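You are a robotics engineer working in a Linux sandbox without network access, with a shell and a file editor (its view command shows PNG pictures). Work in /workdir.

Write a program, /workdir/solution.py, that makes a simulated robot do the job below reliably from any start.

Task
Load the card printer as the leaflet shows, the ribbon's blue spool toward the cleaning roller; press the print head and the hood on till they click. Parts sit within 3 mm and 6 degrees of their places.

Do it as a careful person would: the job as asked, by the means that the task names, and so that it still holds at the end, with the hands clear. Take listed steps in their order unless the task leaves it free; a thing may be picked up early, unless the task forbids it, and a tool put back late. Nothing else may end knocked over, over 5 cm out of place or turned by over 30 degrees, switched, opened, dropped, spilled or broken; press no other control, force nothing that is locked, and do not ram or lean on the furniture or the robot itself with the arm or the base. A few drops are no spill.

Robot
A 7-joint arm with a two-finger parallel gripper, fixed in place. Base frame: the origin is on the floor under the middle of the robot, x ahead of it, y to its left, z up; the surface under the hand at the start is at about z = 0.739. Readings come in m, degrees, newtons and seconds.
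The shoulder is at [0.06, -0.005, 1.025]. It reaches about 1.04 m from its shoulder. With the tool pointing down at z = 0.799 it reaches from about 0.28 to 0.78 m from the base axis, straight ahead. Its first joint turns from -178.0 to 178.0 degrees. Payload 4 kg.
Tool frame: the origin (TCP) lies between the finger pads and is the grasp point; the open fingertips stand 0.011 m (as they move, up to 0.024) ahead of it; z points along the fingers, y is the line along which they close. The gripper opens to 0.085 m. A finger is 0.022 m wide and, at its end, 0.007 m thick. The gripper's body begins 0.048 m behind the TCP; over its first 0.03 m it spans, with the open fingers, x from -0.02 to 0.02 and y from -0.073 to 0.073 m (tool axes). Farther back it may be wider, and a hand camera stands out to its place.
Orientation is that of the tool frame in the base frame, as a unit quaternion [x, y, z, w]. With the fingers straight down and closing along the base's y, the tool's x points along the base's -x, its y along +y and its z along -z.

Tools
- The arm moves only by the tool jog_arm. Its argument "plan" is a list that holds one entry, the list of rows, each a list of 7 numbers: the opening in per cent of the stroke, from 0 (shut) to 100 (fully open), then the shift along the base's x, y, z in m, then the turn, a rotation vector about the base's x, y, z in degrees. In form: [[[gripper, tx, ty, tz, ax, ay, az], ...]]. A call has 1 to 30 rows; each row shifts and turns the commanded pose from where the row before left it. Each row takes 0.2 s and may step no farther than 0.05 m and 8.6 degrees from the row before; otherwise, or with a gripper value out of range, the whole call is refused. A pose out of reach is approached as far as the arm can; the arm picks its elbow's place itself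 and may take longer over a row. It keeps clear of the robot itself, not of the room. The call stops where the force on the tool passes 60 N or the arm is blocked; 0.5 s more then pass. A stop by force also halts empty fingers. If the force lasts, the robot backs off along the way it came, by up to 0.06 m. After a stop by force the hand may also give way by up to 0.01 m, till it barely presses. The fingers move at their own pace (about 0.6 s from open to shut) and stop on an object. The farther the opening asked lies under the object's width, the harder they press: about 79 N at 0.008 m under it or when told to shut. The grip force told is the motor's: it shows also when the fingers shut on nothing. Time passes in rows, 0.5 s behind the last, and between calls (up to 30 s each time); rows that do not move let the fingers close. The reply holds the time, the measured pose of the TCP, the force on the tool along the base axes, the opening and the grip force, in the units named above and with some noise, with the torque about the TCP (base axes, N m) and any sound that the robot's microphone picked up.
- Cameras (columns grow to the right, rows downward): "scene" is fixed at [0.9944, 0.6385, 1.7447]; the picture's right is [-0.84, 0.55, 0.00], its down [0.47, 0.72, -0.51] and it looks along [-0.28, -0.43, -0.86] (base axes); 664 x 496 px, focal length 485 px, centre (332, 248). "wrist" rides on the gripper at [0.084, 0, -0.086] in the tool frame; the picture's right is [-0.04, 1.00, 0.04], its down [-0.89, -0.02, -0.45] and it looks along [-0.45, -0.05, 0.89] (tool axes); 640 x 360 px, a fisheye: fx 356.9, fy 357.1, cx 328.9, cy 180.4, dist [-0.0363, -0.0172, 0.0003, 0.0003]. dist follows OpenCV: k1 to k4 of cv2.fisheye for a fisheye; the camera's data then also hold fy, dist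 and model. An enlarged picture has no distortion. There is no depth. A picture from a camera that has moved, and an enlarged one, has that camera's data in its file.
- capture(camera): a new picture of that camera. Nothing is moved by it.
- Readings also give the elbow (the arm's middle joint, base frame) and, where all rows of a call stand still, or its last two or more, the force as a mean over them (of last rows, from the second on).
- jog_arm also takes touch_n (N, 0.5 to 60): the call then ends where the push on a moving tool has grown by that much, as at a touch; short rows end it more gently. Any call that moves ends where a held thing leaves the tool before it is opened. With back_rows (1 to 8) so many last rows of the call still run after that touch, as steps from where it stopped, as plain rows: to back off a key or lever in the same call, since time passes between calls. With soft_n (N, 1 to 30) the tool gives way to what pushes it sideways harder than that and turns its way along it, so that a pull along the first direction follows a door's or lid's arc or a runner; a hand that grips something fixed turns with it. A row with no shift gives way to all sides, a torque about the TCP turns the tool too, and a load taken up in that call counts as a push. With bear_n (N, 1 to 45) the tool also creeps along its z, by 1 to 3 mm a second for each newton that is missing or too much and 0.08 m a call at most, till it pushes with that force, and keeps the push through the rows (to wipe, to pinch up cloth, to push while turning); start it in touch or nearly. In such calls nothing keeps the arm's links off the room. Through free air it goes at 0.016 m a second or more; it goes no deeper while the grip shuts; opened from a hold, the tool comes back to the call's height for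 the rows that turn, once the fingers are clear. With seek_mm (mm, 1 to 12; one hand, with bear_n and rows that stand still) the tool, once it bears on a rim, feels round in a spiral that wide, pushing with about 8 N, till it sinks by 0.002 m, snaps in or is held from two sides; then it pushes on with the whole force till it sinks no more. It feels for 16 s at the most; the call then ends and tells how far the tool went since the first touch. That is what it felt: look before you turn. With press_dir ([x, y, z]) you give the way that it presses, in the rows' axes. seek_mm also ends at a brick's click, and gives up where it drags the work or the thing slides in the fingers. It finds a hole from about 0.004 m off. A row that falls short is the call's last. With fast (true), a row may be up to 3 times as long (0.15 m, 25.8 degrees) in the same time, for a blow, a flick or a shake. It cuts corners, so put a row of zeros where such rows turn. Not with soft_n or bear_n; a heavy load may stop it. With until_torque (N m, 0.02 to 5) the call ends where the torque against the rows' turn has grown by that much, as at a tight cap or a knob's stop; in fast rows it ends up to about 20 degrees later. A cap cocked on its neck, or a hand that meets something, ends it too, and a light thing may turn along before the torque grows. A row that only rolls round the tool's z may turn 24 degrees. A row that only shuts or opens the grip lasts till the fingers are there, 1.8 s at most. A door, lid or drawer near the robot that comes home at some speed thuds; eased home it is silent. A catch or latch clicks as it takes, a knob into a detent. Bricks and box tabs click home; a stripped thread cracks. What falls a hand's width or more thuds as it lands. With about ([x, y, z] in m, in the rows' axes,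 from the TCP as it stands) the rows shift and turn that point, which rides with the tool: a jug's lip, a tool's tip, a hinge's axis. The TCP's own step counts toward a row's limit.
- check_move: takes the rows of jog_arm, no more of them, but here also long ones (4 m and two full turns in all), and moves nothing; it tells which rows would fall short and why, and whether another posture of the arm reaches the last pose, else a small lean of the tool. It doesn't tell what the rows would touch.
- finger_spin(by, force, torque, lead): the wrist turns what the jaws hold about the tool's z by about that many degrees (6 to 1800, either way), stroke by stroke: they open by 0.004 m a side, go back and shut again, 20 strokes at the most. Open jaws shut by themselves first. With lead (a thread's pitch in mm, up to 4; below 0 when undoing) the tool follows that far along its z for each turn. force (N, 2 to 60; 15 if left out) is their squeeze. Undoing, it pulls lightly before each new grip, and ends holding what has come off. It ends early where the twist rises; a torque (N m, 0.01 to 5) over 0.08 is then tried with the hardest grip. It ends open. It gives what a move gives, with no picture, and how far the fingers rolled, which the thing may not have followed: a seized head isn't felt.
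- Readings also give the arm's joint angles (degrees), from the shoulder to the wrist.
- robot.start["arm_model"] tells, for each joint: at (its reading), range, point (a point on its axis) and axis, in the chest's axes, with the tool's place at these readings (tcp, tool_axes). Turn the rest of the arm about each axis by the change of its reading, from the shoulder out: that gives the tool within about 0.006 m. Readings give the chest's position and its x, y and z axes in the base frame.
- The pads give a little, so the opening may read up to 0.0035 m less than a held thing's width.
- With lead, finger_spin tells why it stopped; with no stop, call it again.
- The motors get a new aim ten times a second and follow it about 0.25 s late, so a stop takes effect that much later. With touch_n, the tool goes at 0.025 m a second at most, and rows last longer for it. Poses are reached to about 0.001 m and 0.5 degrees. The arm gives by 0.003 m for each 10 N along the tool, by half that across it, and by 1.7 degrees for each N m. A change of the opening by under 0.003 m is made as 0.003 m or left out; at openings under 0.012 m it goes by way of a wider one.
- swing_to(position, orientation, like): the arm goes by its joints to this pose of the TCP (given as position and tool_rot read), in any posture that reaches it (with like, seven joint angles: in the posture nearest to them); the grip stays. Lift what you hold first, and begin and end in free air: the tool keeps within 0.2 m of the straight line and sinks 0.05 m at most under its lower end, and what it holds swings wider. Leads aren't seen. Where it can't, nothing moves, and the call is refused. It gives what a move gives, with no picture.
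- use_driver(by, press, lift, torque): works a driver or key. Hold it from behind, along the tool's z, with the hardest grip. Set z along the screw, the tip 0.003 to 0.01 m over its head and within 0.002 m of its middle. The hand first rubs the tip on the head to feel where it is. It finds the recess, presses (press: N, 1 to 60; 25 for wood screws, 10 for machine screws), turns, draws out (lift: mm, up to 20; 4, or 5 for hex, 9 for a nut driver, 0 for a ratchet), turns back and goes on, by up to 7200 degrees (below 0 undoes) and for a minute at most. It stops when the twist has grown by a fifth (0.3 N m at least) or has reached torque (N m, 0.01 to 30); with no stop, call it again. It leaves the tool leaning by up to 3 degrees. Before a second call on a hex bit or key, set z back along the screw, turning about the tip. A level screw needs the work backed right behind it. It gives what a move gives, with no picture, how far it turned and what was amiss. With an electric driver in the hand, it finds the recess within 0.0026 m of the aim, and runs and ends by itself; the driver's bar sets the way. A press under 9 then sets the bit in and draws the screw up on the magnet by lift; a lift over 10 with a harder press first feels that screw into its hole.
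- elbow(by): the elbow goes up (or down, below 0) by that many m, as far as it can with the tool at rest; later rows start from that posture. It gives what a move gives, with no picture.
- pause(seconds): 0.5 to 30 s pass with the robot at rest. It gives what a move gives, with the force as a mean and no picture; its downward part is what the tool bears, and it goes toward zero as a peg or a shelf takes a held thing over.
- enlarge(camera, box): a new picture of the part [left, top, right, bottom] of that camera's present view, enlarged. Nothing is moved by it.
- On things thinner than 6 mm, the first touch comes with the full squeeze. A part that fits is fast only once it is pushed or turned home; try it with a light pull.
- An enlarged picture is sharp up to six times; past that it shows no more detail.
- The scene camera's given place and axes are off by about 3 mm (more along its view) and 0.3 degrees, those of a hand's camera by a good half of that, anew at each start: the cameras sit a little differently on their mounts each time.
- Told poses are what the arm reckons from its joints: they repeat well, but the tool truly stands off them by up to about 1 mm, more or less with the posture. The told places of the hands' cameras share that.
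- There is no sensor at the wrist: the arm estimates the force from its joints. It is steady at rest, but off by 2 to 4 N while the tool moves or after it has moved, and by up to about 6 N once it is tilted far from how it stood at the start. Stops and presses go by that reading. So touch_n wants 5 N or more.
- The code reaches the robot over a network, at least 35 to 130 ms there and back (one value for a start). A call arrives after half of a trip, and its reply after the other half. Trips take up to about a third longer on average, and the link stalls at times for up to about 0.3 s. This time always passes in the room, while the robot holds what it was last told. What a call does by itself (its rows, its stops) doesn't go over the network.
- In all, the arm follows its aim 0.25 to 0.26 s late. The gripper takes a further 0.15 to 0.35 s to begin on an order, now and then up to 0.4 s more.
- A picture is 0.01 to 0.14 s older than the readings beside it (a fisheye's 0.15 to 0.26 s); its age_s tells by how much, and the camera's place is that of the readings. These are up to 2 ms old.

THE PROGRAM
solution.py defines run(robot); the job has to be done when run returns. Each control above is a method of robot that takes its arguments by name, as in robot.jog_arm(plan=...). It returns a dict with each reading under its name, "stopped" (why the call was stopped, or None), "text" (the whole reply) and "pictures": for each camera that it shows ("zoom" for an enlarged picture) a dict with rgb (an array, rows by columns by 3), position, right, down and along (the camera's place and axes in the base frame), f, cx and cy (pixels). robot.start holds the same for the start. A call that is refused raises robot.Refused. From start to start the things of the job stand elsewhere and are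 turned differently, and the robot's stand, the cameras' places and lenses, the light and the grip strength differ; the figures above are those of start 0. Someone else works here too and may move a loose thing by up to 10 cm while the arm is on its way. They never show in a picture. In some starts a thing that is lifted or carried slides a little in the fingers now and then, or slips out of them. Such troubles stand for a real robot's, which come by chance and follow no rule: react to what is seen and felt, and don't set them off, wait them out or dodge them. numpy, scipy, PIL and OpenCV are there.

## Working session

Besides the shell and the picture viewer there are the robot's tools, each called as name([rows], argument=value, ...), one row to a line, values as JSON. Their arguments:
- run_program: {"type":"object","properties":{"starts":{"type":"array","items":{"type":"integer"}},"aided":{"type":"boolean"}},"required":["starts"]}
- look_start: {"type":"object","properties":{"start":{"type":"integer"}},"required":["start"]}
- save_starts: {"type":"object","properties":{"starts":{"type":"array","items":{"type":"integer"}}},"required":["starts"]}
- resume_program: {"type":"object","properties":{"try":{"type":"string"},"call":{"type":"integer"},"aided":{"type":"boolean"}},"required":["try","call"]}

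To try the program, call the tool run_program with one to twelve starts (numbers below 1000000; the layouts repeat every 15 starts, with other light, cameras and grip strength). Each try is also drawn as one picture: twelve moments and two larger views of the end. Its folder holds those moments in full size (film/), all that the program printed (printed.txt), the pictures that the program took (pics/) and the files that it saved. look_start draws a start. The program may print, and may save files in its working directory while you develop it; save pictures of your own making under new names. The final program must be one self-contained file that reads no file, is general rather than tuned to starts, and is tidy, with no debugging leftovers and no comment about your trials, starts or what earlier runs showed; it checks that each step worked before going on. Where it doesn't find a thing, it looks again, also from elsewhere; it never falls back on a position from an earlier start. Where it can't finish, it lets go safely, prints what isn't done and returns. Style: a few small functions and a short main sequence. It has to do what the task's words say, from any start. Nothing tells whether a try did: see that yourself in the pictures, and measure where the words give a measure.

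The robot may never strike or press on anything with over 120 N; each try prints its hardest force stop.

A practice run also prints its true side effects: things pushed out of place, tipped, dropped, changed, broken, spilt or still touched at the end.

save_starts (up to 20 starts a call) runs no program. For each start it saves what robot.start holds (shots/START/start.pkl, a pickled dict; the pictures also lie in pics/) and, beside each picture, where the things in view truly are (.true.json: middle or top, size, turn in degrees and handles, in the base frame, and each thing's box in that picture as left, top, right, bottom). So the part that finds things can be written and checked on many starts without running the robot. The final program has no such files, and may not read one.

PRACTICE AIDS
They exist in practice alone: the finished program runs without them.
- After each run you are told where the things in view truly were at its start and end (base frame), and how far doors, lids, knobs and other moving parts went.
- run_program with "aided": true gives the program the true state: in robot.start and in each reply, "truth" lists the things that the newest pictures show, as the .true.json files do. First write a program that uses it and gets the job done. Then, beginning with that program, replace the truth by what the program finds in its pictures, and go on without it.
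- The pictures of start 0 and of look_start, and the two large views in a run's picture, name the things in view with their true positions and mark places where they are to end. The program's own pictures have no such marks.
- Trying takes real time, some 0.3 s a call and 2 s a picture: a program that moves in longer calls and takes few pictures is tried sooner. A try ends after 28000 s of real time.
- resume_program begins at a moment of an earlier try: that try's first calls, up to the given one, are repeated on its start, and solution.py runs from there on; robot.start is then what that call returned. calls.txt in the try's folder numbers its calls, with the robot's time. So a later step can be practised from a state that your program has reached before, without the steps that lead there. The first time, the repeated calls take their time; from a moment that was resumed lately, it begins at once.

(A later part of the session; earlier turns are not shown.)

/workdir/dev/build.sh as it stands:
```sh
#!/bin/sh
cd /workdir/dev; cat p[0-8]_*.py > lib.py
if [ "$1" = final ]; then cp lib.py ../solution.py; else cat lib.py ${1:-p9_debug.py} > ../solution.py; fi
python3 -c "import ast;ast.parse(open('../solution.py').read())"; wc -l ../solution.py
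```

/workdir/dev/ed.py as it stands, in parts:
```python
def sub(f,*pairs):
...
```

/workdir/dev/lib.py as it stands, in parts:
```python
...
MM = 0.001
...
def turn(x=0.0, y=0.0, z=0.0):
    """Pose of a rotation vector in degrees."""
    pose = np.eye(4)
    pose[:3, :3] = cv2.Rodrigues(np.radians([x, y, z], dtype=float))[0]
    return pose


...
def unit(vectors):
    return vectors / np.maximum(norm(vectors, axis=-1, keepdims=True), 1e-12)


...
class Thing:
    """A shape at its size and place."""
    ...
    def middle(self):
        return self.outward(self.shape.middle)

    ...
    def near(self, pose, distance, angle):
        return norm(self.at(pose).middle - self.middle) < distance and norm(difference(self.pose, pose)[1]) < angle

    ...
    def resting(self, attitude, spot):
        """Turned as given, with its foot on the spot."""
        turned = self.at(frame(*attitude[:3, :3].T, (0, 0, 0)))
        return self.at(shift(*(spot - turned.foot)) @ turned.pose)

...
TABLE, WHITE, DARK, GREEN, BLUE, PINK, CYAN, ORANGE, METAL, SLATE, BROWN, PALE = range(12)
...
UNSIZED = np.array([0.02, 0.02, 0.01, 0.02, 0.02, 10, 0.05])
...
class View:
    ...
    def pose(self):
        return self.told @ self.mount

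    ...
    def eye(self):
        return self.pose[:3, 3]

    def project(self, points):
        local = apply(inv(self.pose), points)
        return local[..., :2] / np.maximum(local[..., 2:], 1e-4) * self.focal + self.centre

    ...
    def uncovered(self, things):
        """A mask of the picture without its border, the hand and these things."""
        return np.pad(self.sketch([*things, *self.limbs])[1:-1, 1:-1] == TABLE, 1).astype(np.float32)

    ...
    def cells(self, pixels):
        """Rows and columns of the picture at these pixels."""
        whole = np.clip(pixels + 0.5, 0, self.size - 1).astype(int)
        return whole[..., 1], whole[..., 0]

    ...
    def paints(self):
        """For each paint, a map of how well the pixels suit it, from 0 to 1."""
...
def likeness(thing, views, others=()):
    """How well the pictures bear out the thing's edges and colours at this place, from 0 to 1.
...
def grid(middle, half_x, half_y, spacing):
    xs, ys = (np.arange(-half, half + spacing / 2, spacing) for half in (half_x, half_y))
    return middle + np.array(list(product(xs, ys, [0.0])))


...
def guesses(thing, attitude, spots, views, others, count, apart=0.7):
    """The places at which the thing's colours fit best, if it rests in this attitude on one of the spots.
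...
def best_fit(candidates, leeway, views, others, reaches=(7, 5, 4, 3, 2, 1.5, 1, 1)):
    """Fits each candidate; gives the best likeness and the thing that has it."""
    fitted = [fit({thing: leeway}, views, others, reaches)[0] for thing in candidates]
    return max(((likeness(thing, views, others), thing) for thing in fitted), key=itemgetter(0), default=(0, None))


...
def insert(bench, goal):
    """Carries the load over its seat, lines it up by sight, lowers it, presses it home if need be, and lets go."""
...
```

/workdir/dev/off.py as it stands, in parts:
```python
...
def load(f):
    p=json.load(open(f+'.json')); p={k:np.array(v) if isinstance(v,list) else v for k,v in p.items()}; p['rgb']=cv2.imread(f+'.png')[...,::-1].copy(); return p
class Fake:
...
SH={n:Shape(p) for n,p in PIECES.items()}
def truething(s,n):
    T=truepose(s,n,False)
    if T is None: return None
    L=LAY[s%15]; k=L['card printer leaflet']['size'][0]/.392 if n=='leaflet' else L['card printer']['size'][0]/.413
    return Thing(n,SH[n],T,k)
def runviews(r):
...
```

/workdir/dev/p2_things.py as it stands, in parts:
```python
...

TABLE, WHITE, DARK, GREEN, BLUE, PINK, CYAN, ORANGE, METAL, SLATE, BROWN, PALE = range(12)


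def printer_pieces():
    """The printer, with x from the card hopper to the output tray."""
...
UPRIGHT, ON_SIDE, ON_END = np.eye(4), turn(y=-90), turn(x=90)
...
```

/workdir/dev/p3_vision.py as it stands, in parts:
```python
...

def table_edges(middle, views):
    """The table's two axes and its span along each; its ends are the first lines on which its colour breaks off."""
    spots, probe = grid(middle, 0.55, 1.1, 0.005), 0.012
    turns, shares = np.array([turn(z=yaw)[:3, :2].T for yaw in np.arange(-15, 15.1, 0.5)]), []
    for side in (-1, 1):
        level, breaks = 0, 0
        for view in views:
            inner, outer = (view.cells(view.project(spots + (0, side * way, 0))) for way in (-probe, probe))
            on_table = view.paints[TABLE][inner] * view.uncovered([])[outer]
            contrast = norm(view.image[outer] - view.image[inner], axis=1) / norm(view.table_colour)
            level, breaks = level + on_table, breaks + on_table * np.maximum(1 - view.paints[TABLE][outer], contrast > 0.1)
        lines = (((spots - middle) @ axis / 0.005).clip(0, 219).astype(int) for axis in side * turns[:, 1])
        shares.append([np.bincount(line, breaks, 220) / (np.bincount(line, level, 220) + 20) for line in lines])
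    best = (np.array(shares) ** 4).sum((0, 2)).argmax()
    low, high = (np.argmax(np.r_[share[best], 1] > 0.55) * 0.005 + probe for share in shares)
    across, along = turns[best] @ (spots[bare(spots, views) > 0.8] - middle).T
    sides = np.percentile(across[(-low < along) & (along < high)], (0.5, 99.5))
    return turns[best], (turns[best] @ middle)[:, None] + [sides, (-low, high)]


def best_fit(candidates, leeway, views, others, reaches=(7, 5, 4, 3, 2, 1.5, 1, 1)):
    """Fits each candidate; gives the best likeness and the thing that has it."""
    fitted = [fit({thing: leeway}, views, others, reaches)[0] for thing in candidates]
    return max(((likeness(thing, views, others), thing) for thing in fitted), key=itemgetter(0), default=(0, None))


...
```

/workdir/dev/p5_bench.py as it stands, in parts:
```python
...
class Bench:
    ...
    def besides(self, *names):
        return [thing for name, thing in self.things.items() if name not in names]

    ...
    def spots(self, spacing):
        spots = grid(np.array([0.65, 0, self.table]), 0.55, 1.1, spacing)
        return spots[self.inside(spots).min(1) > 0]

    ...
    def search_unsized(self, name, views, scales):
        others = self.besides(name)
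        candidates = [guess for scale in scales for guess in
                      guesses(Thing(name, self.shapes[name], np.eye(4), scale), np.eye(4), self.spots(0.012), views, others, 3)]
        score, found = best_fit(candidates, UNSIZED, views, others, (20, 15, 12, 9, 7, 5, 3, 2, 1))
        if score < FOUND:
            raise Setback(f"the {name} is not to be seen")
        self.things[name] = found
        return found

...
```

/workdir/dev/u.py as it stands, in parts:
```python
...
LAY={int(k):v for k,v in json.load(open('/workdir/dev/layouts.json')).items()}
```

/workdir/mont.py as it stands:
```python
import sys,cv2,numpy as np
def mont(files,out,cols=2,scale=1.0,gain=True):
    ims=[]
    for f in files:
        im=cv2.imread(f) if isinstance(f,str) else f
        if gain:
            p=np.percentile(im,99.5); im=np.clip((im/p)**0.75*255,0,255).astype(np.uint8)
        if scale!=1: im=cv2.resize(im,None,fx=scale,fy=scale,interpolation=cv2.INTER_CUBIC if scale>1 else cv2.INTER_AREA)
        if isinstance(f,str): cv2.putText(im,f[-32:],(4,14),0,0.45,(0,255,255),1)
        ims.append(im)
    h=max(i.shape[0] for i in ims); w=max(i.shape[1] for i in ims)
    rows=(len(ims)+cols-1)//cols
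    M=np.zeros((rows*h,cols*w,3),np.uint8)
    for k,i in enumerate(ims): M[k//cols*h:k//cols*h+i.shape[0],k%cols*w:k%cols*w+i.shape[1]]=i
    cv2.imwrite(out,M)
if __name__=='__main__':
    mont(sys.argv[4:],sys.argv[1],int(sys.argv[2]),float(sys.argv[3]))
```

View /tmp/a.png

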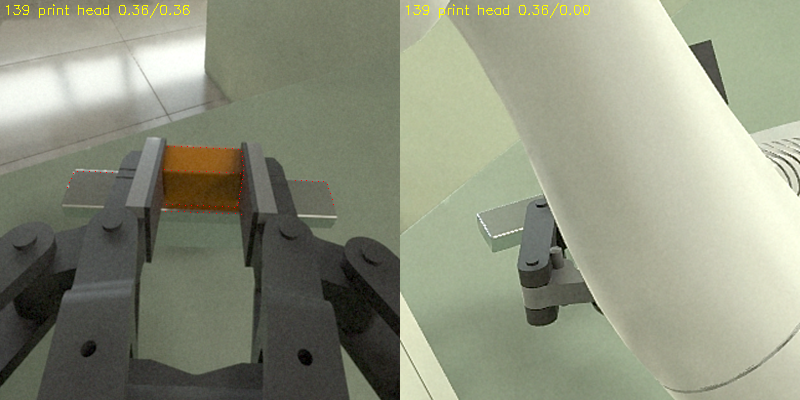

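```bash
cd /workdir/dev; export OMP_NUM_THREADS=1; cat off.py | head -60; cat > /tmp/q.py <<'E'
import sys; sys.path.insert(0,'/workdir/dev')
from u import *
import glob,re
print(LAY[5])
for r in sorted(glob.glob('/workdir/runs/0[23]*')):
    try: d=pickle.load(open(r+'/log.pkl','rb'))
    except Exception as e: continue
    if 'things' not in d or 'leaflet' not in d['things']: continue
    s=int(r.split('start')[1].split('_')[0]); P,k=d['things']['leaflet']
    lean=[ (i,m) for i,c in enumerate(d['calls'],1) for m in re.findall(r'.*leant.*',c[2]['text'])]
    print(r[-12:],s%15,P[:2,3].round(3),round(k,2),round(np.degrees(np.arctan2(P[1,0],P[0,0]))),lean[:2])
E
python3 /tmp/q.py
```

```text
"""offline: views of a run"""
from u import *
import glob,time
exec(open('/workdir/dev/lib.py').read())
import col
truepose=col.truepose; HT=col.HT; NAME=col.NAME
def load(f):
    p=json.load(open(f+'.json')); p={k:np.array(v) if isinstance(v,list) else v for k,v in p.items()}; p['rgb']=cv2.imread(f+'.png')[...,::-1].copy(); return p
class Fake:
    class Refused(Exception): pass
    def __init__(s,st): s.start=st
SH={n:Shape(p) for n,p in PIECES.items()}
def truething(s,n):
    T=truepose(s,n,False)
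    if T is None: return None
    L=LAY[s%15]; k=L['card printer leaflet']['size'][0]/.392 if n=='leaflet' else L['card printer']['size'][0]/.413
    return Thing(n,SH[n],T,k)
def runviews(r):
    r=glob.glob(f'/workdir/runs/{r}*')[0] if not r.startswith('/') else r
    d=pickle.load(open(r+'/log.pkl','rb')); s=int(r.split('start')[1].strip('/').split('_')[0])
    fs=sorted(glob.glob(r+'/pics/*zoom.png')); V=[]; tc={}
    for f,(c,hp,gap,*rest) in zip(fs,d['views']):
        v=View(c,load(f[:-4]),np.eye(4),[Thing('hand',hand_shape(round(gap)),hp)]+([link(*rest[1][:2]),link(*rest[1][1:]),link(rest[1][2],rest[1][2]+.11*hp[:3,2])] if len(rest)>1 and np.ndim(rest[1])==2 else []),tc.get(c))
        if c not in tc:
            px=v.project(grid(np.array([0.65,0.05,.739]),0.25,0.45,0.01)); co=v.image[v.cells(px[v.frames(px)])]; g=co[:,1]/(co.sum(1)+30)
            v.table_colour=tc[c]=np.median(co[g>np.percentile(g,40)],0)
        v.file=f; V.append(v)
    return s,d,V
def draw(v,things,others=(),col=(0,0,255),crop=None,zoom=1):
    im=cv2.imread(v.file); im=np.clip((im/np.percentile(im,99.5))**.7*255,0,255).astype(np.uint8)
    o=np.zeros(2)
    if crop:
        c=v.project(things[0].middle); o=np.clip(c-crop,0,v.size-2*crop).astype(int); im=im[o[1]:o[1]+2*crop,o[0]:o[0]+2*crop]
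    im=cv2.resize(im,None,fx=zoom,fy=zoom,interpolation=cv2.INTER_CUBIC)
    for t in things:
        e=v.outline(t,[x for x in [*things,*others] if x is not t])
        for q in (v.project(t.outward(e[:,0]))-o+.5)*zoom-.5: cv2.circle(im,tuple(np.round(q).astype(int).tolist()),0 if zoom<2 else 1,col,-1)
    return im
{'cleaning roller': {'name': 'cleaning roller', 'centre': [0.763, -0.07, 0.759], 'size': [0.023, 0.076, 0.048], 'yaw': 40.0, 'tilt': 0, 'foot_top_z': [0.736, 0.783]}, 'ribbon cassette': {'name': 'ribbon cassette', 'centre': [0.421, 0.407, 0.767], 'size': [0.118, 0.084, 0.063], 'yaw': -94.0, 'tilt': 0, 'foot_top_z': [0.736, 0.799], 'box': [327, 134, 438, 213]}, 'blank card stack': {'name': 'blank card stack', 'centre': [0.601, -0.111, 0.754], 'size': [0.082, 0.052, 0.036], 'yaw': 138.0, 'tilt': 0, 'foot_top_z': [0.736, 0.772], 'box': [46, 260, 91, 319]}, 'card weight': {'name': 'card weight', 'centre': [0.472, 0.199, 0.749], 'size': [0.081, 0.051, 0.027], 'yaw': 99.0, 'tilt': 0, 'foot_top_z': [0.736, 0.762], 'box': [178, 193, 249, 240]}, 'card catcher': {'name': 'card catcher', 'centre': [0.555, 0.444, 0.753], 'size': [0.088, 0.057, 0.034], 'yaw': -176.0, 'tilt': 0, 'foot_top_z': [0.736, 0.77], 'box': [378, 224, 427, 294]}, 'print head': {'name': 'print head', 'centre': [0.463, -0.028, 0.744], 'size': [0.017, 0.105, 0.052], 'yaw': 29.0, 'tilt': 88, 'foot_top_z': [0.735, 0.754], 'box': [52, 198, 96, 246]}, 'printer hood': {'name': 'printer hood', 'centre': [0.466, 0.612, 0.763], 'size': [0.174, 0.126, 0.055], 'yaw': -23.0, 'tilt': 0, 'foot_top_z': [0.736, 0.791], 'box': [453, 115, 579, 261]}, 'card printer leaflet': {'name': 'card printer leaflet', 'centre': [0.307, 0.05, 0.877], 'size': [0.446, 0.205, 0.282], 'yaw': 88.0, 'tilt': 0, 'foot_top_z': [0.736, 1.018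], 'box': [-59, -12, 269, 193]}, 'print head rest': {'name': 'print head rest', 'centre': [0.538, -0.169, 0.744], 'size': [0.048, 0.086, 0.017], 'yaw': 49.0, 'tilt': 0, 'foot_top_z': [0.736, 0.753], 'box': [206, 132, 271, 202]}, 'card printer': {'name': 'card printer', 'centre': [0.669, 0.149, 0.781], 'size': [0.394, 0.143, 0.091], 'yaw': 58.0, 'tilt': 0, 'foot_top_z': [0.736, 0.826], 'box': [114, 215, 393, 376]}}
/020_start17 2 [ 0.311 -0.138] 1.08 87 []
/020_start18 3 [ 0.303 -0.127] 1.13 88 []
/020_start19 4 [ 0.314 -0.038] 1.11 88 []
/020_start22 7 [ 0.296 -0.004] 1.02 87 [(2, 'the upper arm leant on something, up to 22 N'), (3, 'the upper arm leant on something, up to 20 N')]
/021_start24 9 [0.882 0.042] 1.09 -92 []
/021_start25 10 [0.348 0.174] 1.03 86 []
/021_start27 12 [0.927 0.025] 1.03 -83 []
/021_start29 14 [0.322 0.01 ] 1.0 96 []
/021_start30 0 [0.343 0.054] 0.99 88 []
/022_start24 9 [0.88  0.041] 1.09 -92 []
/022_start25 10 [0.347 0.174] 1.03 86 []
/022_start26 11 [0.312 0.18 ] 1.15 93 []
/022_start30 0 [0.343 0.054] 0.99 88 []
/023_start25 10 [0.347 0.174] 1.03 86 []
/023_start28 13 [ 0.366 -0.116] 1.0 84 []
/023_start30 0 [0.343 0.054] 0.99 88 []
/023_start32 2 [ 0.313 -0.142] 1.06 87 []
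/023_start33 3 [ 0.304 -0.123] 1.12 88 []
/025_start34 4 [ 0.314 -0.038] 1.1 88 []
/025_start35 5 [0.307 0.05 ] 1.13 88 []
/025_start36 6 [0.941 0.033] 1.01 -92 []
/025_start37 7 [ 0.295 -0.004] 1.02 87 []
/025_start38 8 [0.92  0.081] 1.04 -89 []
/025_start39 9 [0.881 0.042] 1.08 -92 []
/026_start37 7 [ 0.295 -0.004] 1.02 87 []
/026_start38 8 [0.919 0.081] 1.04 -89 []
/026_start39 9 [0.88  0.041] 1.08 -92 []
/026_start40 10 [0.347 0.174] 1.03 86 []
/026_start41 11 [0.313 0.177] 1.14 93 []
/026_start42 12 [0.921 0.035] 1.14 -89 []
/028_start31 1 [ 0.367 -0.05 ] 1.0 91 []
/028_start32 2 [ 0.313 -0.142] 1.06 87 []
/028_start36 6 [0.941 0.033] 1.01 -92 []
/028_start37 7 [ 0.295 -0.003] 1.02 87 []
/029_start43 13 [ 0.366 -0.116] 1.01 84 []
/029_start44 14 [0.321 0.01 ] 1.0 96 []
/029_start45 0 [0.342 0.057] 1.0 88 []
/029_start46 1 [ 0.366 -0.049] 1.0 92 []
/029_start48 3 [ 0.3   -0.129] 1.13 88 []
/032_start46 1 [ 0.367 -0.049] 1.0 92 []
/032_start47 2 [ 0.315 -0.144] 1.06 87 []
/032_start49 4 [ 0.319 -0.042] 1.08 88 []
032_start905 5 [1.108 0.343] 1.06 -92 [(141, 'the upper arm leant on something, up to 40 N'), (142, 'the upper arm leant on something, up to 39 N')]
032_start906 6 [0.937 0.033] 1.01 -92 []
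032_start910 10 [0.346 0.174] 1.03 86 []
```

```bash
cd /workdir/runs/032_start905/pics; ls | head -30; cd /workdir; cat mont.py
```

```text
000_scene.json
000_scene.png
000_wrist.json
000_wrist.png
005_zoom.json
005_zoom.png
006_zoom.json
006_zoom.png
010_zoom.json
010_zoom.png
013_zoom.json
013_zoom.png
017_zoom.json
017_zoom.png
018_zoom.json
018_zoom.png
019_zoom.json
019_zoom.png
025_zoom.json
025_zoom.png
030_zoom.json
030_zoom.png
034_zoom.json
034_zoom.png
038_zoom.json
038_zoom.png
042_zoom.json
042_zoom.png
046_zoom.json
046_zoom.png
import sys,cv2,numpy as np
def mont(files,out,cols=2,scale=1.0,gain=True):
    ims=[]
    for f in files:
        im=cv2.imread(f) if isinstance(f,str) else f
        if gain:
            p=np.percentile(im,99.5); im=np.clip((im/p)**0.75*255,0,255).astype(np.uint8)
        if scale!=1: im=cv2.resize(im,None,fx=scale,fy=scale,interpolation=cv2.INTER_CUBIC if scale>1 else cv2.INTER_AREA)
        if isinstance(f,str): cv2.putText(im,f[-32:],(4,14),0,0.45,(0,255,255),1)
        ims.append(im)
    h=max(i.shape[0] for i in ims); w=max(i.shape[1] for i in ims)
    rows=(len(ims)+cols-1)//cols
    M=np.zeros((rows*h,cols*w,3),np.uint8)
    for k,i in enumerate(ims): M[k//cols*h:k//cols*h+i.shape[0],k%cols*w:k%cols*w+i.shape[1]]=i
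    cv2.imwrite(out,M)
if __name__=='__main__':
    mont(sys.argv[4:],sys.argv[1],int(sys.argv[2]),float(sys.argv[3]))
```

```bash
cd /workdir/runs/032_start905/pics; python3 /workdir/mont.py /tmp/a.png 3 0.62 010_zoom.png 013_zoom.png 017_zoom.png 018_zoom.png 005_zoom.png 006_zoom.png
```

```text
(no output)
```

View /tmp/a.png

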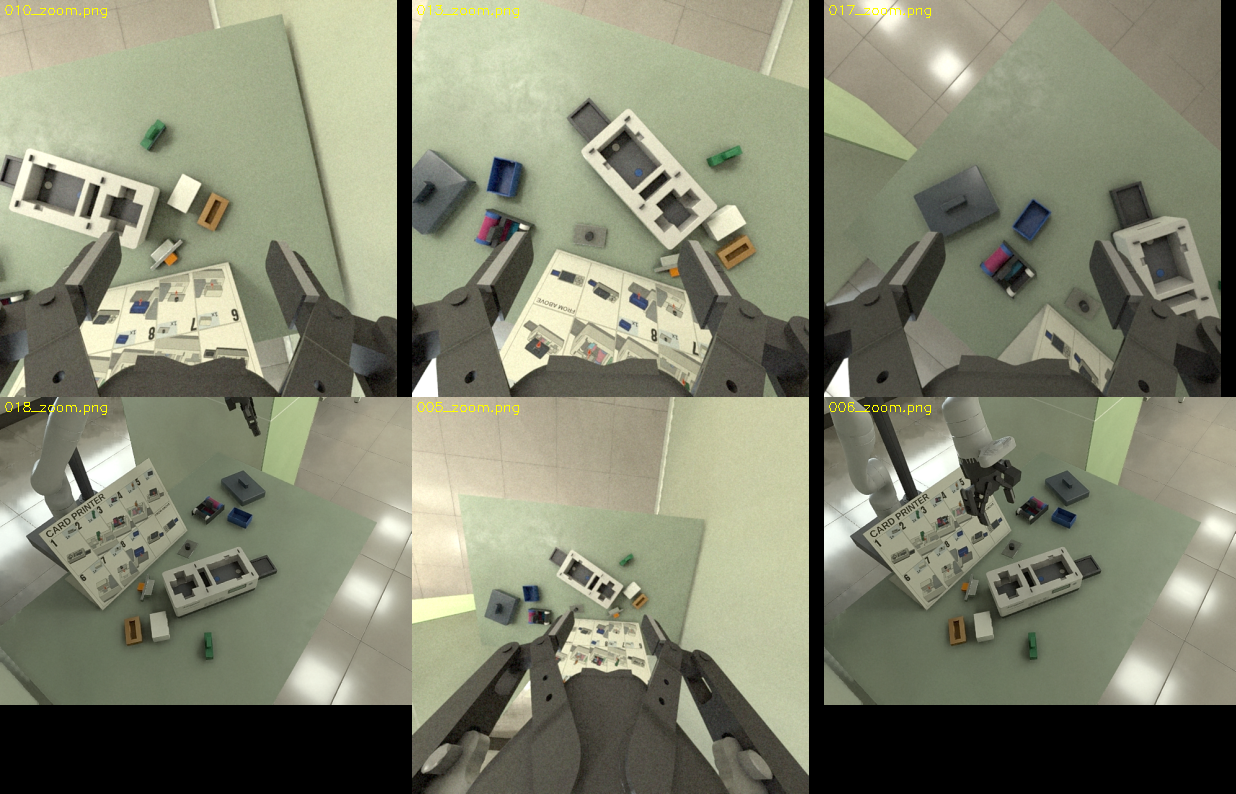

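```bash
cd /workdir/dev; export OMP_NUM_THREADS=1; cat > lf.py <<'E'
"""leaflet search offline: lf.py glob"""
from off import *
for r in sorted(glob.glob(f'/workdir/runs/{sys.argv[1]}')):
    try: s,d,V=runviews(r); d['spans']; d['things']['leaflet']
    except Exception as e: continue
    b=Bench(Fake(pickle.load(open('../shots/0/start.pkl','rb')))); b.shapes=SH
    P=Thing('printer',SH['printer'],*d['things']['printer']); b.things={'printer':P}; b.table=P.pose[2,3]; b.table_axes,b.table_spans=d['axes'],d['spans']
    ov=V[2:6]; ov[3].mount=d['mounts']['scene']
    t=truething(s,'leaflet'); t=t.resting(t.pose,(*t.middle[:2],b.table))
    sc,tf=best_fit([t],UNSIZED,ov,[P],(20,15,12,9,7,5,3,2,1))
    t0=time.time()
    c=[g for k in (1.03,1.12) for g in guesses(Thing('leaflet',SH['leaflet'],np.eye(4),k),np.eye(4),b.spots(.012),ov,[P],3)]
    fs=[best_fit([g],UNSIZED,ov,[P],(20,15,12,9,7,5,3,2,1)) for g in c]
    print(r[-12:],b.table_spans.round(2).tolist(),f'true {sc:.2f}',[round(likeness(tf,[v],[P]),2).item() for v in ov],'|',' '.join(f"{x:.2f}{'*' if f.near(tf.pose,.01,3) else '@%.2f'%f.middle[0]}" for x,f in fs),f'{time.time()-t0:.0f}s',flush=True)
    if len(sys.argv)>2: mont([(np.dstack([v.paints[WHITE],v.paints[TABLE],v.paints[WHITE]])*255).astype(np.uint8) for v in V[:6]],'/tmp/a.png',3,.62,False)
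E
python3 lf.py '032_start905' 1; python3 lf.py '032*'
```

```text
032_start905 [[0.11, 1.12], [-0.45, 0.79]] true 0.56 [0.35, 0.53, 0.01, 0.56] | 0.24@1.10 0.27@1.11 0.25@1.10 0.29@1.11 0.30@1.12 0.28@1.11 23s
/032_start46 [[0.26, 1.07], [-0.49, 0.74]] true 0.71 [0.55, 0.63, 0.0, 0.72] | 0.71* 0.61* 0.26@0.35 0.43@0.36 0.46@0.35 0.39@0.35 13s
/032_start47 [[0.21, 1.02], [-0.62, 0.62]] true 0.71 [0.66, 0.62, 0.0, 0.67] | 0.70@0.31 0.50@0.30 0.02@0.83 0.72* 0.46@0.30 0.03@0.83 12s
/032_start49 [[0.2, 1.0], [-0.52, 0.71]] true 0.71 [0.4, 0.58, 0.0, 0.75] | 0.56* 0.57@0.32 0.03@0.81 0.70* 0.64@0.31 0.45@0.31 13s
032_start905 [[0.11, 1.12], [-0.45, 0.79]] true 0.56 [0.35, 0.53, 0.01, 0.56] | 0.24@1.10 0.27@1.11 0.25@1.10 0.29@1.11 0.30@1.12 0.28@1.11 19sTraceback (most recent call last):
  File "/workdir/dev/lf.py", line 9, in <module>
    t=truething(s,'leaflet'); t=t.resting(t.pose,(*t.middle[:2],b.table))
                                ^^^^^^^^^
AttributeError: 'NoneType' object has no attribute 'resting'
```

View /tmp/a.png

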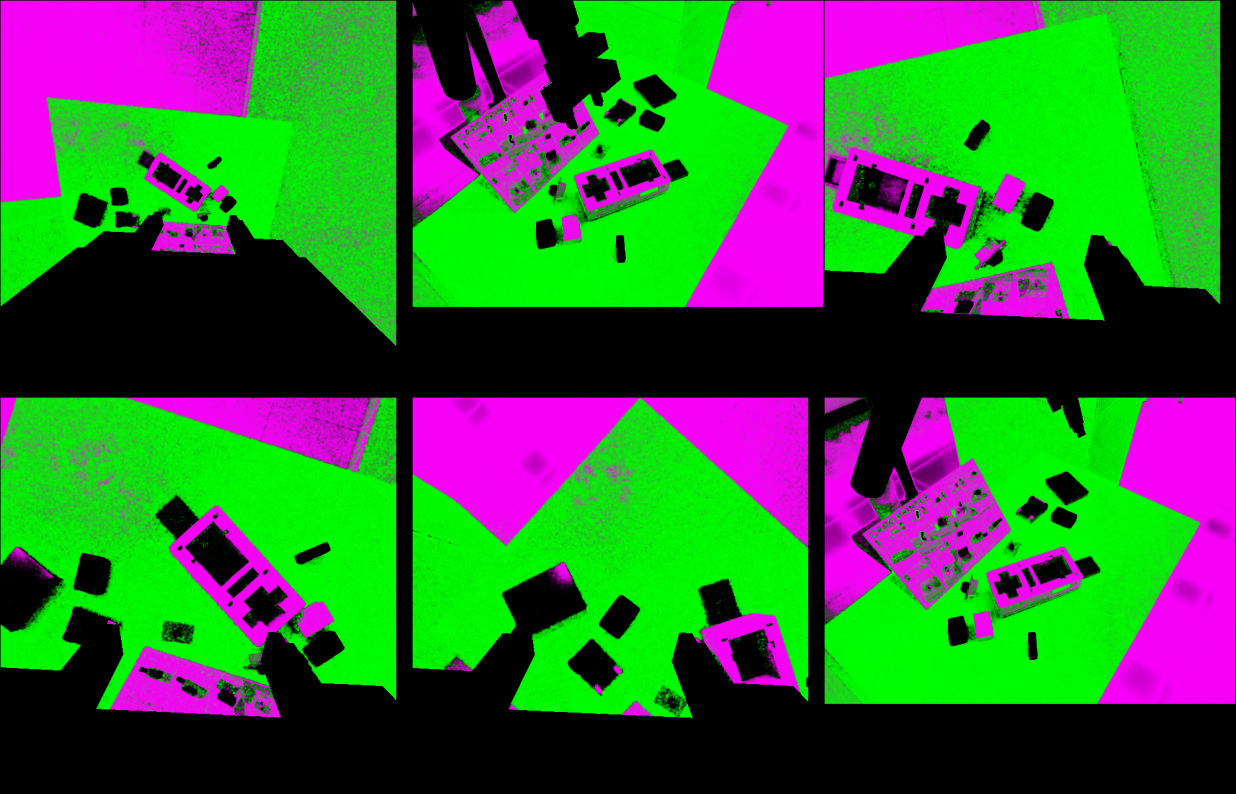

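```bash
cd /workdir/dev; export OMP_NUM_THREADS=1; cat ed.py; cat > /tmp/q.py <<'E'
import sys; sys.path.insert(0,'/workdir/dev')
from off import *
def edges2(middle, views):
    spots, probe = grid(middle, 0.55, 1.1, 0.005), 0.012
    turns, shares = np.array([turn(z=yaw)[:3, :2].T for yaw in np.arange(-15, 15.1, 0.5)]), []
    for axis, side in product((0, 1), (-1, 1)):
        level, breaks = 0, 0
        for view in views:
            inner, outer = (view.cells(view.project(spots + side * way * np.eye(3)[axis])) for way in (-probe, probe))
            on_table = view.paints[TABLE][inner] * view.uncovered([])[outer]
            contrast = norm(view.image[outer] - view.image[inner], axis=1) / norm(view.table_colour)
            level, breaks = level + on_table, breaks + on_table * np.maximum(1 - view.paints[TABLE][outer], contrast > 0.1)
        lines = (((spots - middle) @ way / 0.005).clip(0, 219).astype(int) for way in side * turns[:, axis])
        shares.append([np.bincount(line, breaks, 220) / (np.bincount(line, level, 220) + 20) for line in lines])
    shares=np.array(shares)
    best = (shares ** 4).sum((0, 2)).argmax()
    return turns[best], shares[:,best]
seen=set()
for r in sorted(glob.glob('/workdir/runs/0[23]*'))[::-1]:
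    s=int(r.split('start')[1].split('_')[0])
    if s in seen: continue
    try: d=pickle.load(open(r+'/log.pkl','rb')); d['spans']
    except Exception: continue
    seen.add(s)
    _g=glob.glob; glob.glob=lambda p:sorted(_g(p))[:2]
    s,d,V=runviews(r); glob.glob=_g
    mid=np.array([*d['views'][0][1][:2,3],.739]); ax,sh=edges2(mid,V[:2]); m=ax@mid
    o=''
    for k in range(4):
        sg=(-1,1)[k%2]; f=np.argmax(np.r_[sh[k],1]>.55); a=sh[k].argmax()
        o+=f" | {m[k//2]+sg*(f*.005+.012):.2f} pk{sh[k][f:f+8].max(initial=0):.2f} pre{sh[k][:max(f-4,1)].max():.2f}"
    print(s,d['spans'].round(2).tolist(),f"{np.degrees(np.arctan2(d['axes'][0,1],d['axes'][0,0])):.1f} {np.degrees(np.arctan2(ax[0,1],ax[0,0])):.1f}",o,flush=True)
E
python3 /tmp/q.py
```

```text
def sub(f,*pairs):
    s=open('/workdir/dev/'+f).read()
    for a,b in zip(pairs[::2],pairs[1::2]):
        if isinstance(a,tuple):
            i=s.index(a[0]); j=s.index(a[1],i+1) if a[1] else len(s); s=s[:i]+b+s[j:]
        else:
            assert s.count(a)==1,(s.count(a),a); s=s.replace(a,b)
    open('/workdir/dev/'+f,'w').write(s)
910 [[0.22, 1.03], [-0.26, 0.98]] -4.5 -4.0  | 0.22 pk0.89 pre0.55 | 1.03 pk0.95 pre0.43 | -0.26 pk0.93 pre0.24 | 0.97 pk0.89 pre0.26
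906 [[0.25, 1.08], [-0.67, 0.59]] -2.5 -2.5  | 0.25 pk0.85 pre0.31 | 1.08 pk0.85 pre0.38 | -0.67 pk0.92 pre0.44 | 0.59 pk0.92 pre0.28
905 [[0.11, 1.12], [-0.45, 0.79]] -1.0 -1.5  | -0.51 pk0.00 pre0.45 | 1.01 pk0.80 pre0.25 | -0.44 pk0.81 pre0.38 | 0.80 pk0.68 pre0.34
49 [[0.2, 1.0], [-0.52, 0.71]] -2.0 -2.0  | 0.19 pk0.75 pre0.49 | 1.01 pk0.95 pre0.33 | -0.52 pk0.92 pre0.42 | 0.71 pk0.89 pre0.37
47 [[0.21, 1.02], [-0.62, 0.62]] -3.0 -3.0  | 0.20 pk0.82 pre0.34 | 1.01 pk0.94 pre0.41 | -0.62 pk0.93 pre0.25 | 0.62 pk0.92 pre0.30
46 [[0.26, 1.07], [-0.49, 0.74]] -0.5 0.0  | 0.26 pk0.83 pre0.45 | 1.08 pk0.94 pre0.53 | -0.50 pk0.90 pre0.26 | 0.74 pk0.84 pre0.27
48 [[0.18, 1.0], [-0.63, 0.62]] -2.0 -2.0  | 0.17 pk0.84 pre0.44 | 1.00 pk0.95 pre0.30 | -0.63 pk0.94 pre0.43 | 0.62 pk0.90 pre0.35
45 [[0.06, 1.04], [-0.49, 0.76]] -0.5 -0.5  | -0.51 pk0.00 pre0.55 | 1.05 pk0.95 pre0.44 | -0.49 pk0.91 pre0.31 | 0.76 pk0.84 pre0.39
44 [[0.21, 1.02], [-0.52, 0.7]] 5.5 5.5  | 0.21 pk0.67 pre0.47 | 1.02 pk0.87 pre0.36 | -0.52 pk0.74 pre0.29 | 0.70 pk0.79 pre0.41
43 [[0.21, 1.03], [-0.63, 0.61]] 5.0 5.0  | -0.52 pk0.00 pre0.54 | 1.02 pk0.83 pre0.31 | -0.63 pk0.91 pre0.29 | 0.61 pk0.86 pre0.30
37 [[0.19, 1.0], [-0.43, 0.8]] -2.0 -2.0  | 0.19 pk0.84 pre0.47 | 1.00 pk0.95 pre0.29 | -0.43 pk0.90 pre0.28 | 0.80 pk0.92 pre0.40
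36 [[0.25, 1.07], [-0.68, 0.59]] -2.5 -2.5  | 0.24 pk0.93 pre0.29 | 1.07 pk0.93 pre0.42 | -0.68 pk0.92 pre0.47 | 0.59 pk0.92 pre0.30
32 [[0.17, 1.01], [-0.63, 0.62]] -3.0 -3.0  | 0.19 pk0.64 pre0.30 | 1.02 pk0.95 pre0.41 | -0.63 pk0.91 pre0.39 | 0.62 pk0.88 pre0.24
31 [[0.21, 1.07], [-0.5, 0.74]] 0.0 0.0  | 0.26 pk0.73 pre0.48 | 0.63 pk0.56 pre0.29 | -0.50 pk0.90 pre0.26 | 0.74 pk0.81 pre0.29
42 [[0.21, 1.05], [-0.73, 0.55]] 0.5 0.5  | 0.21 pk0.87 pre0.38 | 1.05 pk0.76 pre0.44 | -0.73 pk0.85 pre0.37 | 0.55 pk0.86 pre0.40
41 [[0.22, 1.03], [-0.32, 0.89]] 3.0 3.0  | 0.22 pk0.76 pre0.45 | 1.03 pk0.90 pre0.44 | -0.32 pk0.92 pre0.25 | 0.89 pk0.56 pre0.33
40 [[0.22, 1.03], [-0.27, 0.96]] -4.0 -4.5  | 0.21 pk0.87 pre0.55 | 1.03 pk0.95 pre0.42 | -0.27 pk0.93 pre0.22 | 0.97 pk0.86 pre0.23
39 [[0.22, 1.02], [-0.82, 0.43]] 4.5 4.5  | 0.21 pk0.87 pre0.32 | 1.03 pk0.86 pre0.35 | -0.82 pk0.86 pre0.45 | 0.43 pk0.89 pre0.28
38 [[0.24, 1.09], [-0.65, 0.61]] -0.5 0.0  | 0.24 pk0.94 pre0.29 | 1.07 pk0.84 pre0.41 | -0.66 pk0.84 pre0.27 | 0.60 pk0.94 pre0.32
35 [[0.2, 1.0], [-0.44, 0.79]] -2.0 -1.5  | 0.19 pk0.78 pre0.52 | 1.00 pk0.95 pre0.27 | -0.44 pk0.92 pre0.28 | 0.79 pk0.91 pre0.32
34 [[0.19, 1.0], [-0.52, 0.71]] -2.5 -2.5  | 0.19 pk0.82 pre0.50 | 1.00 pk0.95 pre0.34 | -0.52 pk0.92 pre0.33 | 0.71 pk0.88 pre0.36
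33 [[0.19, 1.0], [-0.62, 0.62]] -2.0 -1.5  | 0.18 pk0.88 pre0.45 | 1.01 pk0.95 pre0.27 | -0.63 pk0.94 pre0.43 | 0.62 pk0.89 pre0.38
30 [[0.24, 1.05], [-0.48, 0.76]] -1.5 -1.5  | 0.23 pk0.86 pre0.44 | 1.05 pk0.94 pre0.39 | -0.48 pk0.94 pre0.25 | 0.76 pk0.90 pre0.38
28 [[0.23, 1.03], [-0.61, 0.63]] 4.5 5.0  | 0.22 pk0.78 pre0.34 | 1.03 pk0.95 pre0.26 | -0.61 pk0.88 pre0.21 | 0.62 pk0.89 pre0.31
25 [[0.16, 1.04], [-0.27, 0.97]] -4.0 -4.0  | 0.22 pk0.85 pre0.54 | 1.04 pk0.95 pre0.38 | -0.27 pk0.93 pre0.26 | 0.97 pk0.71 pre0.29
26 [[0.22, 1.02], [-0.33, 0.89]] 3.5 3.0  | 0.20 pk0.81 pre0.49 | 1.02 pk0.95 pre0.39 | -0.33 pk0.93 pre0.24 | 0.90 pk0.79 pre0.31
24 [[0.21, 1.1], [-0.82, 0.45]] 4.0 4.0  | 0.21 pk0.93 pre0.28 | 1.04 pk0.92 pre0.29 | -0.82 pk0.88 pre0.34 | 0.45 pk0.93 pre0.21
29 [[0.21, 1.02], [-0.52, 0.7]] 6.0 6.0  | 0.21 pk0.87 pre0.46 | 1.01 pk0.94 pre0.26 | -0.52 pk0.92 pre0.23 | 0.70 pk0.87 pre0.38
27 [[0.22, 1.05], [-0.73, 0.53]] 1.0 1.0  | 0.22 pk0.91 pre0.30 | 1.05 pk0.73 pre0.40 | -0.73 pk0.90 pre0.39 | 0.53 pk0.91 pre0.27
22 [[0.13, 1.0], [-0.42, 0.8]] -2.0 -2.0  | 0.19 pk0.62 pre0.48 | 1.00 pk0.91 pre0.32 | -0.42 pk0.87 pre0.27 | 0.80 pk0.70 pre0.41
19 [[0.2, 1.01], [-0.51, 0.71]] -2.5 -2.5  | 0.20 pk0.85 pre0.53 | 1.01 pk0.95 pre0.36 | -0.51 pk0.93 pre0.36 | 0.71 pk0.86 pre0.40
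18 [[0.19, 1.0], [-0.63, 0.63]] -1.5 -2.0  | 0.18 pk0.76 pre0.41 | 1.01 pk0.96 pre0.26 | -0.63 pk0.94 pre0.44 | 0.63 pk0.87 pre0.34
17 [[0.2, 1.01], [-0.64, 0.61]] -2.5 -3.5  | 0.19 pk0.64 pre0.36 | 1.02 pk0.92 pre0.43 | -0.63 pk0.93 pre0.30 | 0.62 pk0.84 pre0.30
```

```bash
cd /workdir/dev; export OMP_NUM_THREADS=1; grep -n "TABLE_SIZE" p*.py; python3 - <<'E'
from ed import sub
sub('p3_vision.py',('def table_edges','def best_fit'),'''def colour_breaks(middle, ways, views):
    """For each of these like directions, and each 5 mm out along it, the share of a line on which the table's colour ends."""
    spots, probe, level, breaks = grid(middle, 0.55, 1.1, 0.005), 0.012 * unit(ways.mean(0)), 0, 0
    for view in views:
        inner, outer = view.cells(view.project(spots - probe)), view.cells(view.project(spots + probe))
        on_table = view.paints[TABLE][inner] * view.uncovered([])[outer]
        contrast = norm(view.image[outer] - view.image[inner], axis=1) / norm(view.table_colour)
        level, breaks = level + on_table, breaks + on_table * np.maximum(1 - view.paints[TABLE][outer], contrast > 0.1)
    lines = (((spots - middle) @ way / 0.005).clip(0, 219).astype(int) for way in ways)
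    return cv2.blur(np.array([np.bincount(line, breaks, 220) / (np.bincount(line, level, 220) + 20) for line in lines]), (5, 1))


def table_edges(middle, views):
    """The table's two axes and its span along each, from pairs of breaks in its colour that lie about its size apart."""
    turns = np.array([turn(z=yaw)[:3, :2].T for yaw in np.arange(-15, 15.1, 0.5)])
    shares = np.array([[colour_breaks(middle, side * turns[:, axis], views) for side in (-1, 1)] for axis in (0, 1)])
    best = (shares ** 4).sum((0, 1, 3)).argmax()
    pairs = 0.005 * np.array(list(product(np.arange(0.5, shares.shape[-1]), repeat=2)))
    spans = [pairs[np.argmax(np.add.outer(low, high).ravel() - ((pairs.sum(1) - size) / 0.07) ** 2)] * (-1, 1)
             for (low, high), size in zip(shares[:, :, best], TABLE_SIZE * MM)]
    return turns[best], (turns[best] @ middle)[:, None] + spans


''')
sub('p2_things.py','''range(12)

''','''range(12)
TABLE_SIZE = np.array([805, 1240])

''')
sub('p5_bench.py','''        others = self.besides(name)
        candidates = [guess for scale in scales for guess in
                      guesses(Thing(name, self.shapes[name], np.eye(4), scale), np.eye(4), self.spots(0.012), views, others, 3)]
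''','''        """Each strip of the table has its own guesses, since the floor beside it may outshine a white thing."""
        others = self.besides(name)
        candidates = [guess for scale, strip in product(scales, np.array_split(self.spots(0.012), 4)) for guess in
                      guesses(Thing(name, self.shapes[name], UPRIGHT, scale), UPRIGHT, strip, views, others, 3)]
''')
E
./build.sh; cat > lf.py <<'E'
"""table edges and leaflet search offline: lf.py glob"""
from off import *
seen=set(); _g=glob.glob
for r in sorted(_g(f'/workdir/runs/{sys.argv[1]}'))[::-1]:
    s=int(r.split('start')[1].split('_')[0])
    if s in seen or s%2!=int(sys.argv[2]): continue
    try: d=pickle.load(open(r+'/log.pkl','rb')); d['spans']; d['things']['leaflet']
    except Exception: continue
    seen.add(s); glob.glob=lambda p:sorted(_g(p))[:6]
    s,d,V=runviews(r); glob.glob=_g
    b=Bench(Fake(pickle.load(open('../shots/0/start.pkl','rb')))); b.shapes=SH
    b.table_axes,b.table_spans=table_edges(np.array([*d['views'][0][1][:2,3],.739]),V[:2])
    P=Thing('printer',SH['printer'],*d['things']['printer']); b.things={'printer':P}; b.table=P.pose[2,3]
    ov=V[2:6]; ov[3].mount=d['mounts']['scene']; t0=time.time()
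    f=b.search_unsized('leaflet',ov,[1.03,1.12]); o=d['things']['leaflet']
    print(s,b.table_spans.round(2).tolist(),((b.table_spans-d['spans']).ravel()*100).round().astype(int),f"{likeness(f,ov,[P]):.2f}",((f.pose-o[0])[:2,3]*1e3).round(),f'{f.scale-o[1]:.2f} {time.time()-t0:.0f}s',flush=True)
E
(timeout 560 python3 lf.py '0[23]*' 0 > /tmp/l0 2>&1 &) ; timeout 560 python3 lf.py '0[23]*' 1 > /tmp/l1 2>&1; sleep 5; cat /tmp/l0 /tmp/l1
```

```text
1502 ../solution.py
910 [[0.24, 1.05], [-0.29, 0.96]] [ 1  2 -3 -2] 0.81 [3. 3.] -0.01 22s
906 [[0.24, 1.07], [-0.69, 0.58]] [-1 -1 -2 -1] 0.69 [-3. -6.] -0.02 17s
46 [[0.26, 1.08], [-0.52, 0.73]] [ 0  1 -3 -1] 0.71 [-1. -3.] -0.00 14s
48 [[0.17, 1.01], [-0.63, 0.63]] [-1  1  0  1] 0.72 [ 0. -0.] 0.00 18s
44 [[0.21, 1.02], [-0.53, 0.71]] [ 0  0 -2  1] 0.72 [-2. -3.] 0.00 10s
36 [[0.24, 1.07], [-0.69, 0.58]] [-1  0 -1 -1] 0.62 [ 2. -2.] 0.00 18s
32 [[0.19, 1.02], [-0.64, 0.61]] [ 3  1 -1 -1] 0.68 [-2.  4.] 0.02 12s
42 [[0.21, 1.03], [-0.74, 0.54]] [ 0 -1  0 -1] 0.40 [ -2. -38.] -0.01 10s
40 [[0.2, 1.03], [-0.26, 0.99]] [-2  0  1  2] 0.75 [1. 0.] 0.00 17s
38 [[0.23, 1.07], [-0.63, 0.62]] [ 0 -2  1  1] 0.76 [-0. -3.] -0.02 18s
34 [[0.19, 1.01], [-0.54, 0.7]] [ 0  1 -2 -1] 0.76 [-0. -0.] -0.00 19s
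30 [[0.23, 1.06], [-0.48, 0.77]] [-1  0  0  1] 0.77 [-2. -0.] -0.00 17s
28 [[0.23, 1.04], [-0.63, 0.62]] [ 0  0 -3 -1] 0.74 [1. 1.] -0.00 14s
26 [[0.22, 1.03], [-0.35, 0.89]] [ 0  1 -2 -1] 0.70 [-3. -0.] -0.01 19s
24 [[0.21, 1.04], [-0.81, 0.45]] [ 0 -5  0  1] 0.77 [-2. -1.] -0.00 20s
22 [[0.19, 1.0], [-0.44, 0.8]] [ 6  0 -2  0] 0.75 [1. 0.] 0.00 10s
905 [[0.19, 1.01], [-0.46, 0.79]] [  8 -11  -2   0] 0.56 [-797. -289.] 0.06 13s
49 [[0.19, 1.01], [-0.53, 0.7]] [-1  1 -1  0] 0.70 [-9.  5.] 0.02 15s
47 [[0.2, 1.02], [-0.63, 0.61]] [-1  1 -1  0] 0.72 [-9.  7.] 0.03 14s
45 [[0.23, 1.06], [-0.5, 0.75]] [17  1 -1 -1] 0.78 [0. 0.] -0.00 13s
43 [[0.2, 1.02], [-0.65, 0.61]] [ 0  0 -2  0] 0.61 [-0. -2.] 0.00 8s
37 [[0.19, 1.01], [-0.45, 0.79]] [-1  1 -1  0] 0.68 [0. 0.] 0.00 17s
31 [[0.27, 1.08], [-0.52, 0.74]] [ 5  1 -2  0] 0.69 [-2. -1.] -0.00 15s
41 [[0.21, 1.03], [-0.32, 0.92]] [-1  0  0  3] 0.62 [ 9. 30.] -0.12 15s
39 [[0.21, 1.03], [-0.82, 0.43]] [-1  0 -1  0] 0.69 [-2. -0.] 0.01 21s
35 [[0.19, 1.01], [-0.45, 0.78]] [-2  1 -2 -1] 0.79 [3. 7.] -0.02 20s
33 [[0.18, 1.01], [-0.62, 0.63]] [-1  1  0  1] 0.80 [-2. -6.] 0.02 20s
25 [[0.23, 1.05], [-0.28, 0.97]] [ 6  1 -1  0] 0.76 [ 0. -1.] -0.01 15s
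29 [[0.21, 1.02], [-0.53, 0.7]] [-1  0 -2  0] 0.68 [-2. -0.] -0.00 15s
27 [[0.21, 1.04], [-0.74, 0.53]] [ 0 -1 -1  0] 0.75 [-18. -15.] -0.00 18s
19 [[0.2, 1.02], [-0.53, 0.7]] [ 0  1 -2 -1] 0.68 [-1. -1.] 0.00 18s
17 [[0.19, 1.02], [-0.63, 0.62]] [-1  0  1  1] 0.71 [-2. -2.] -0.00 14s
```

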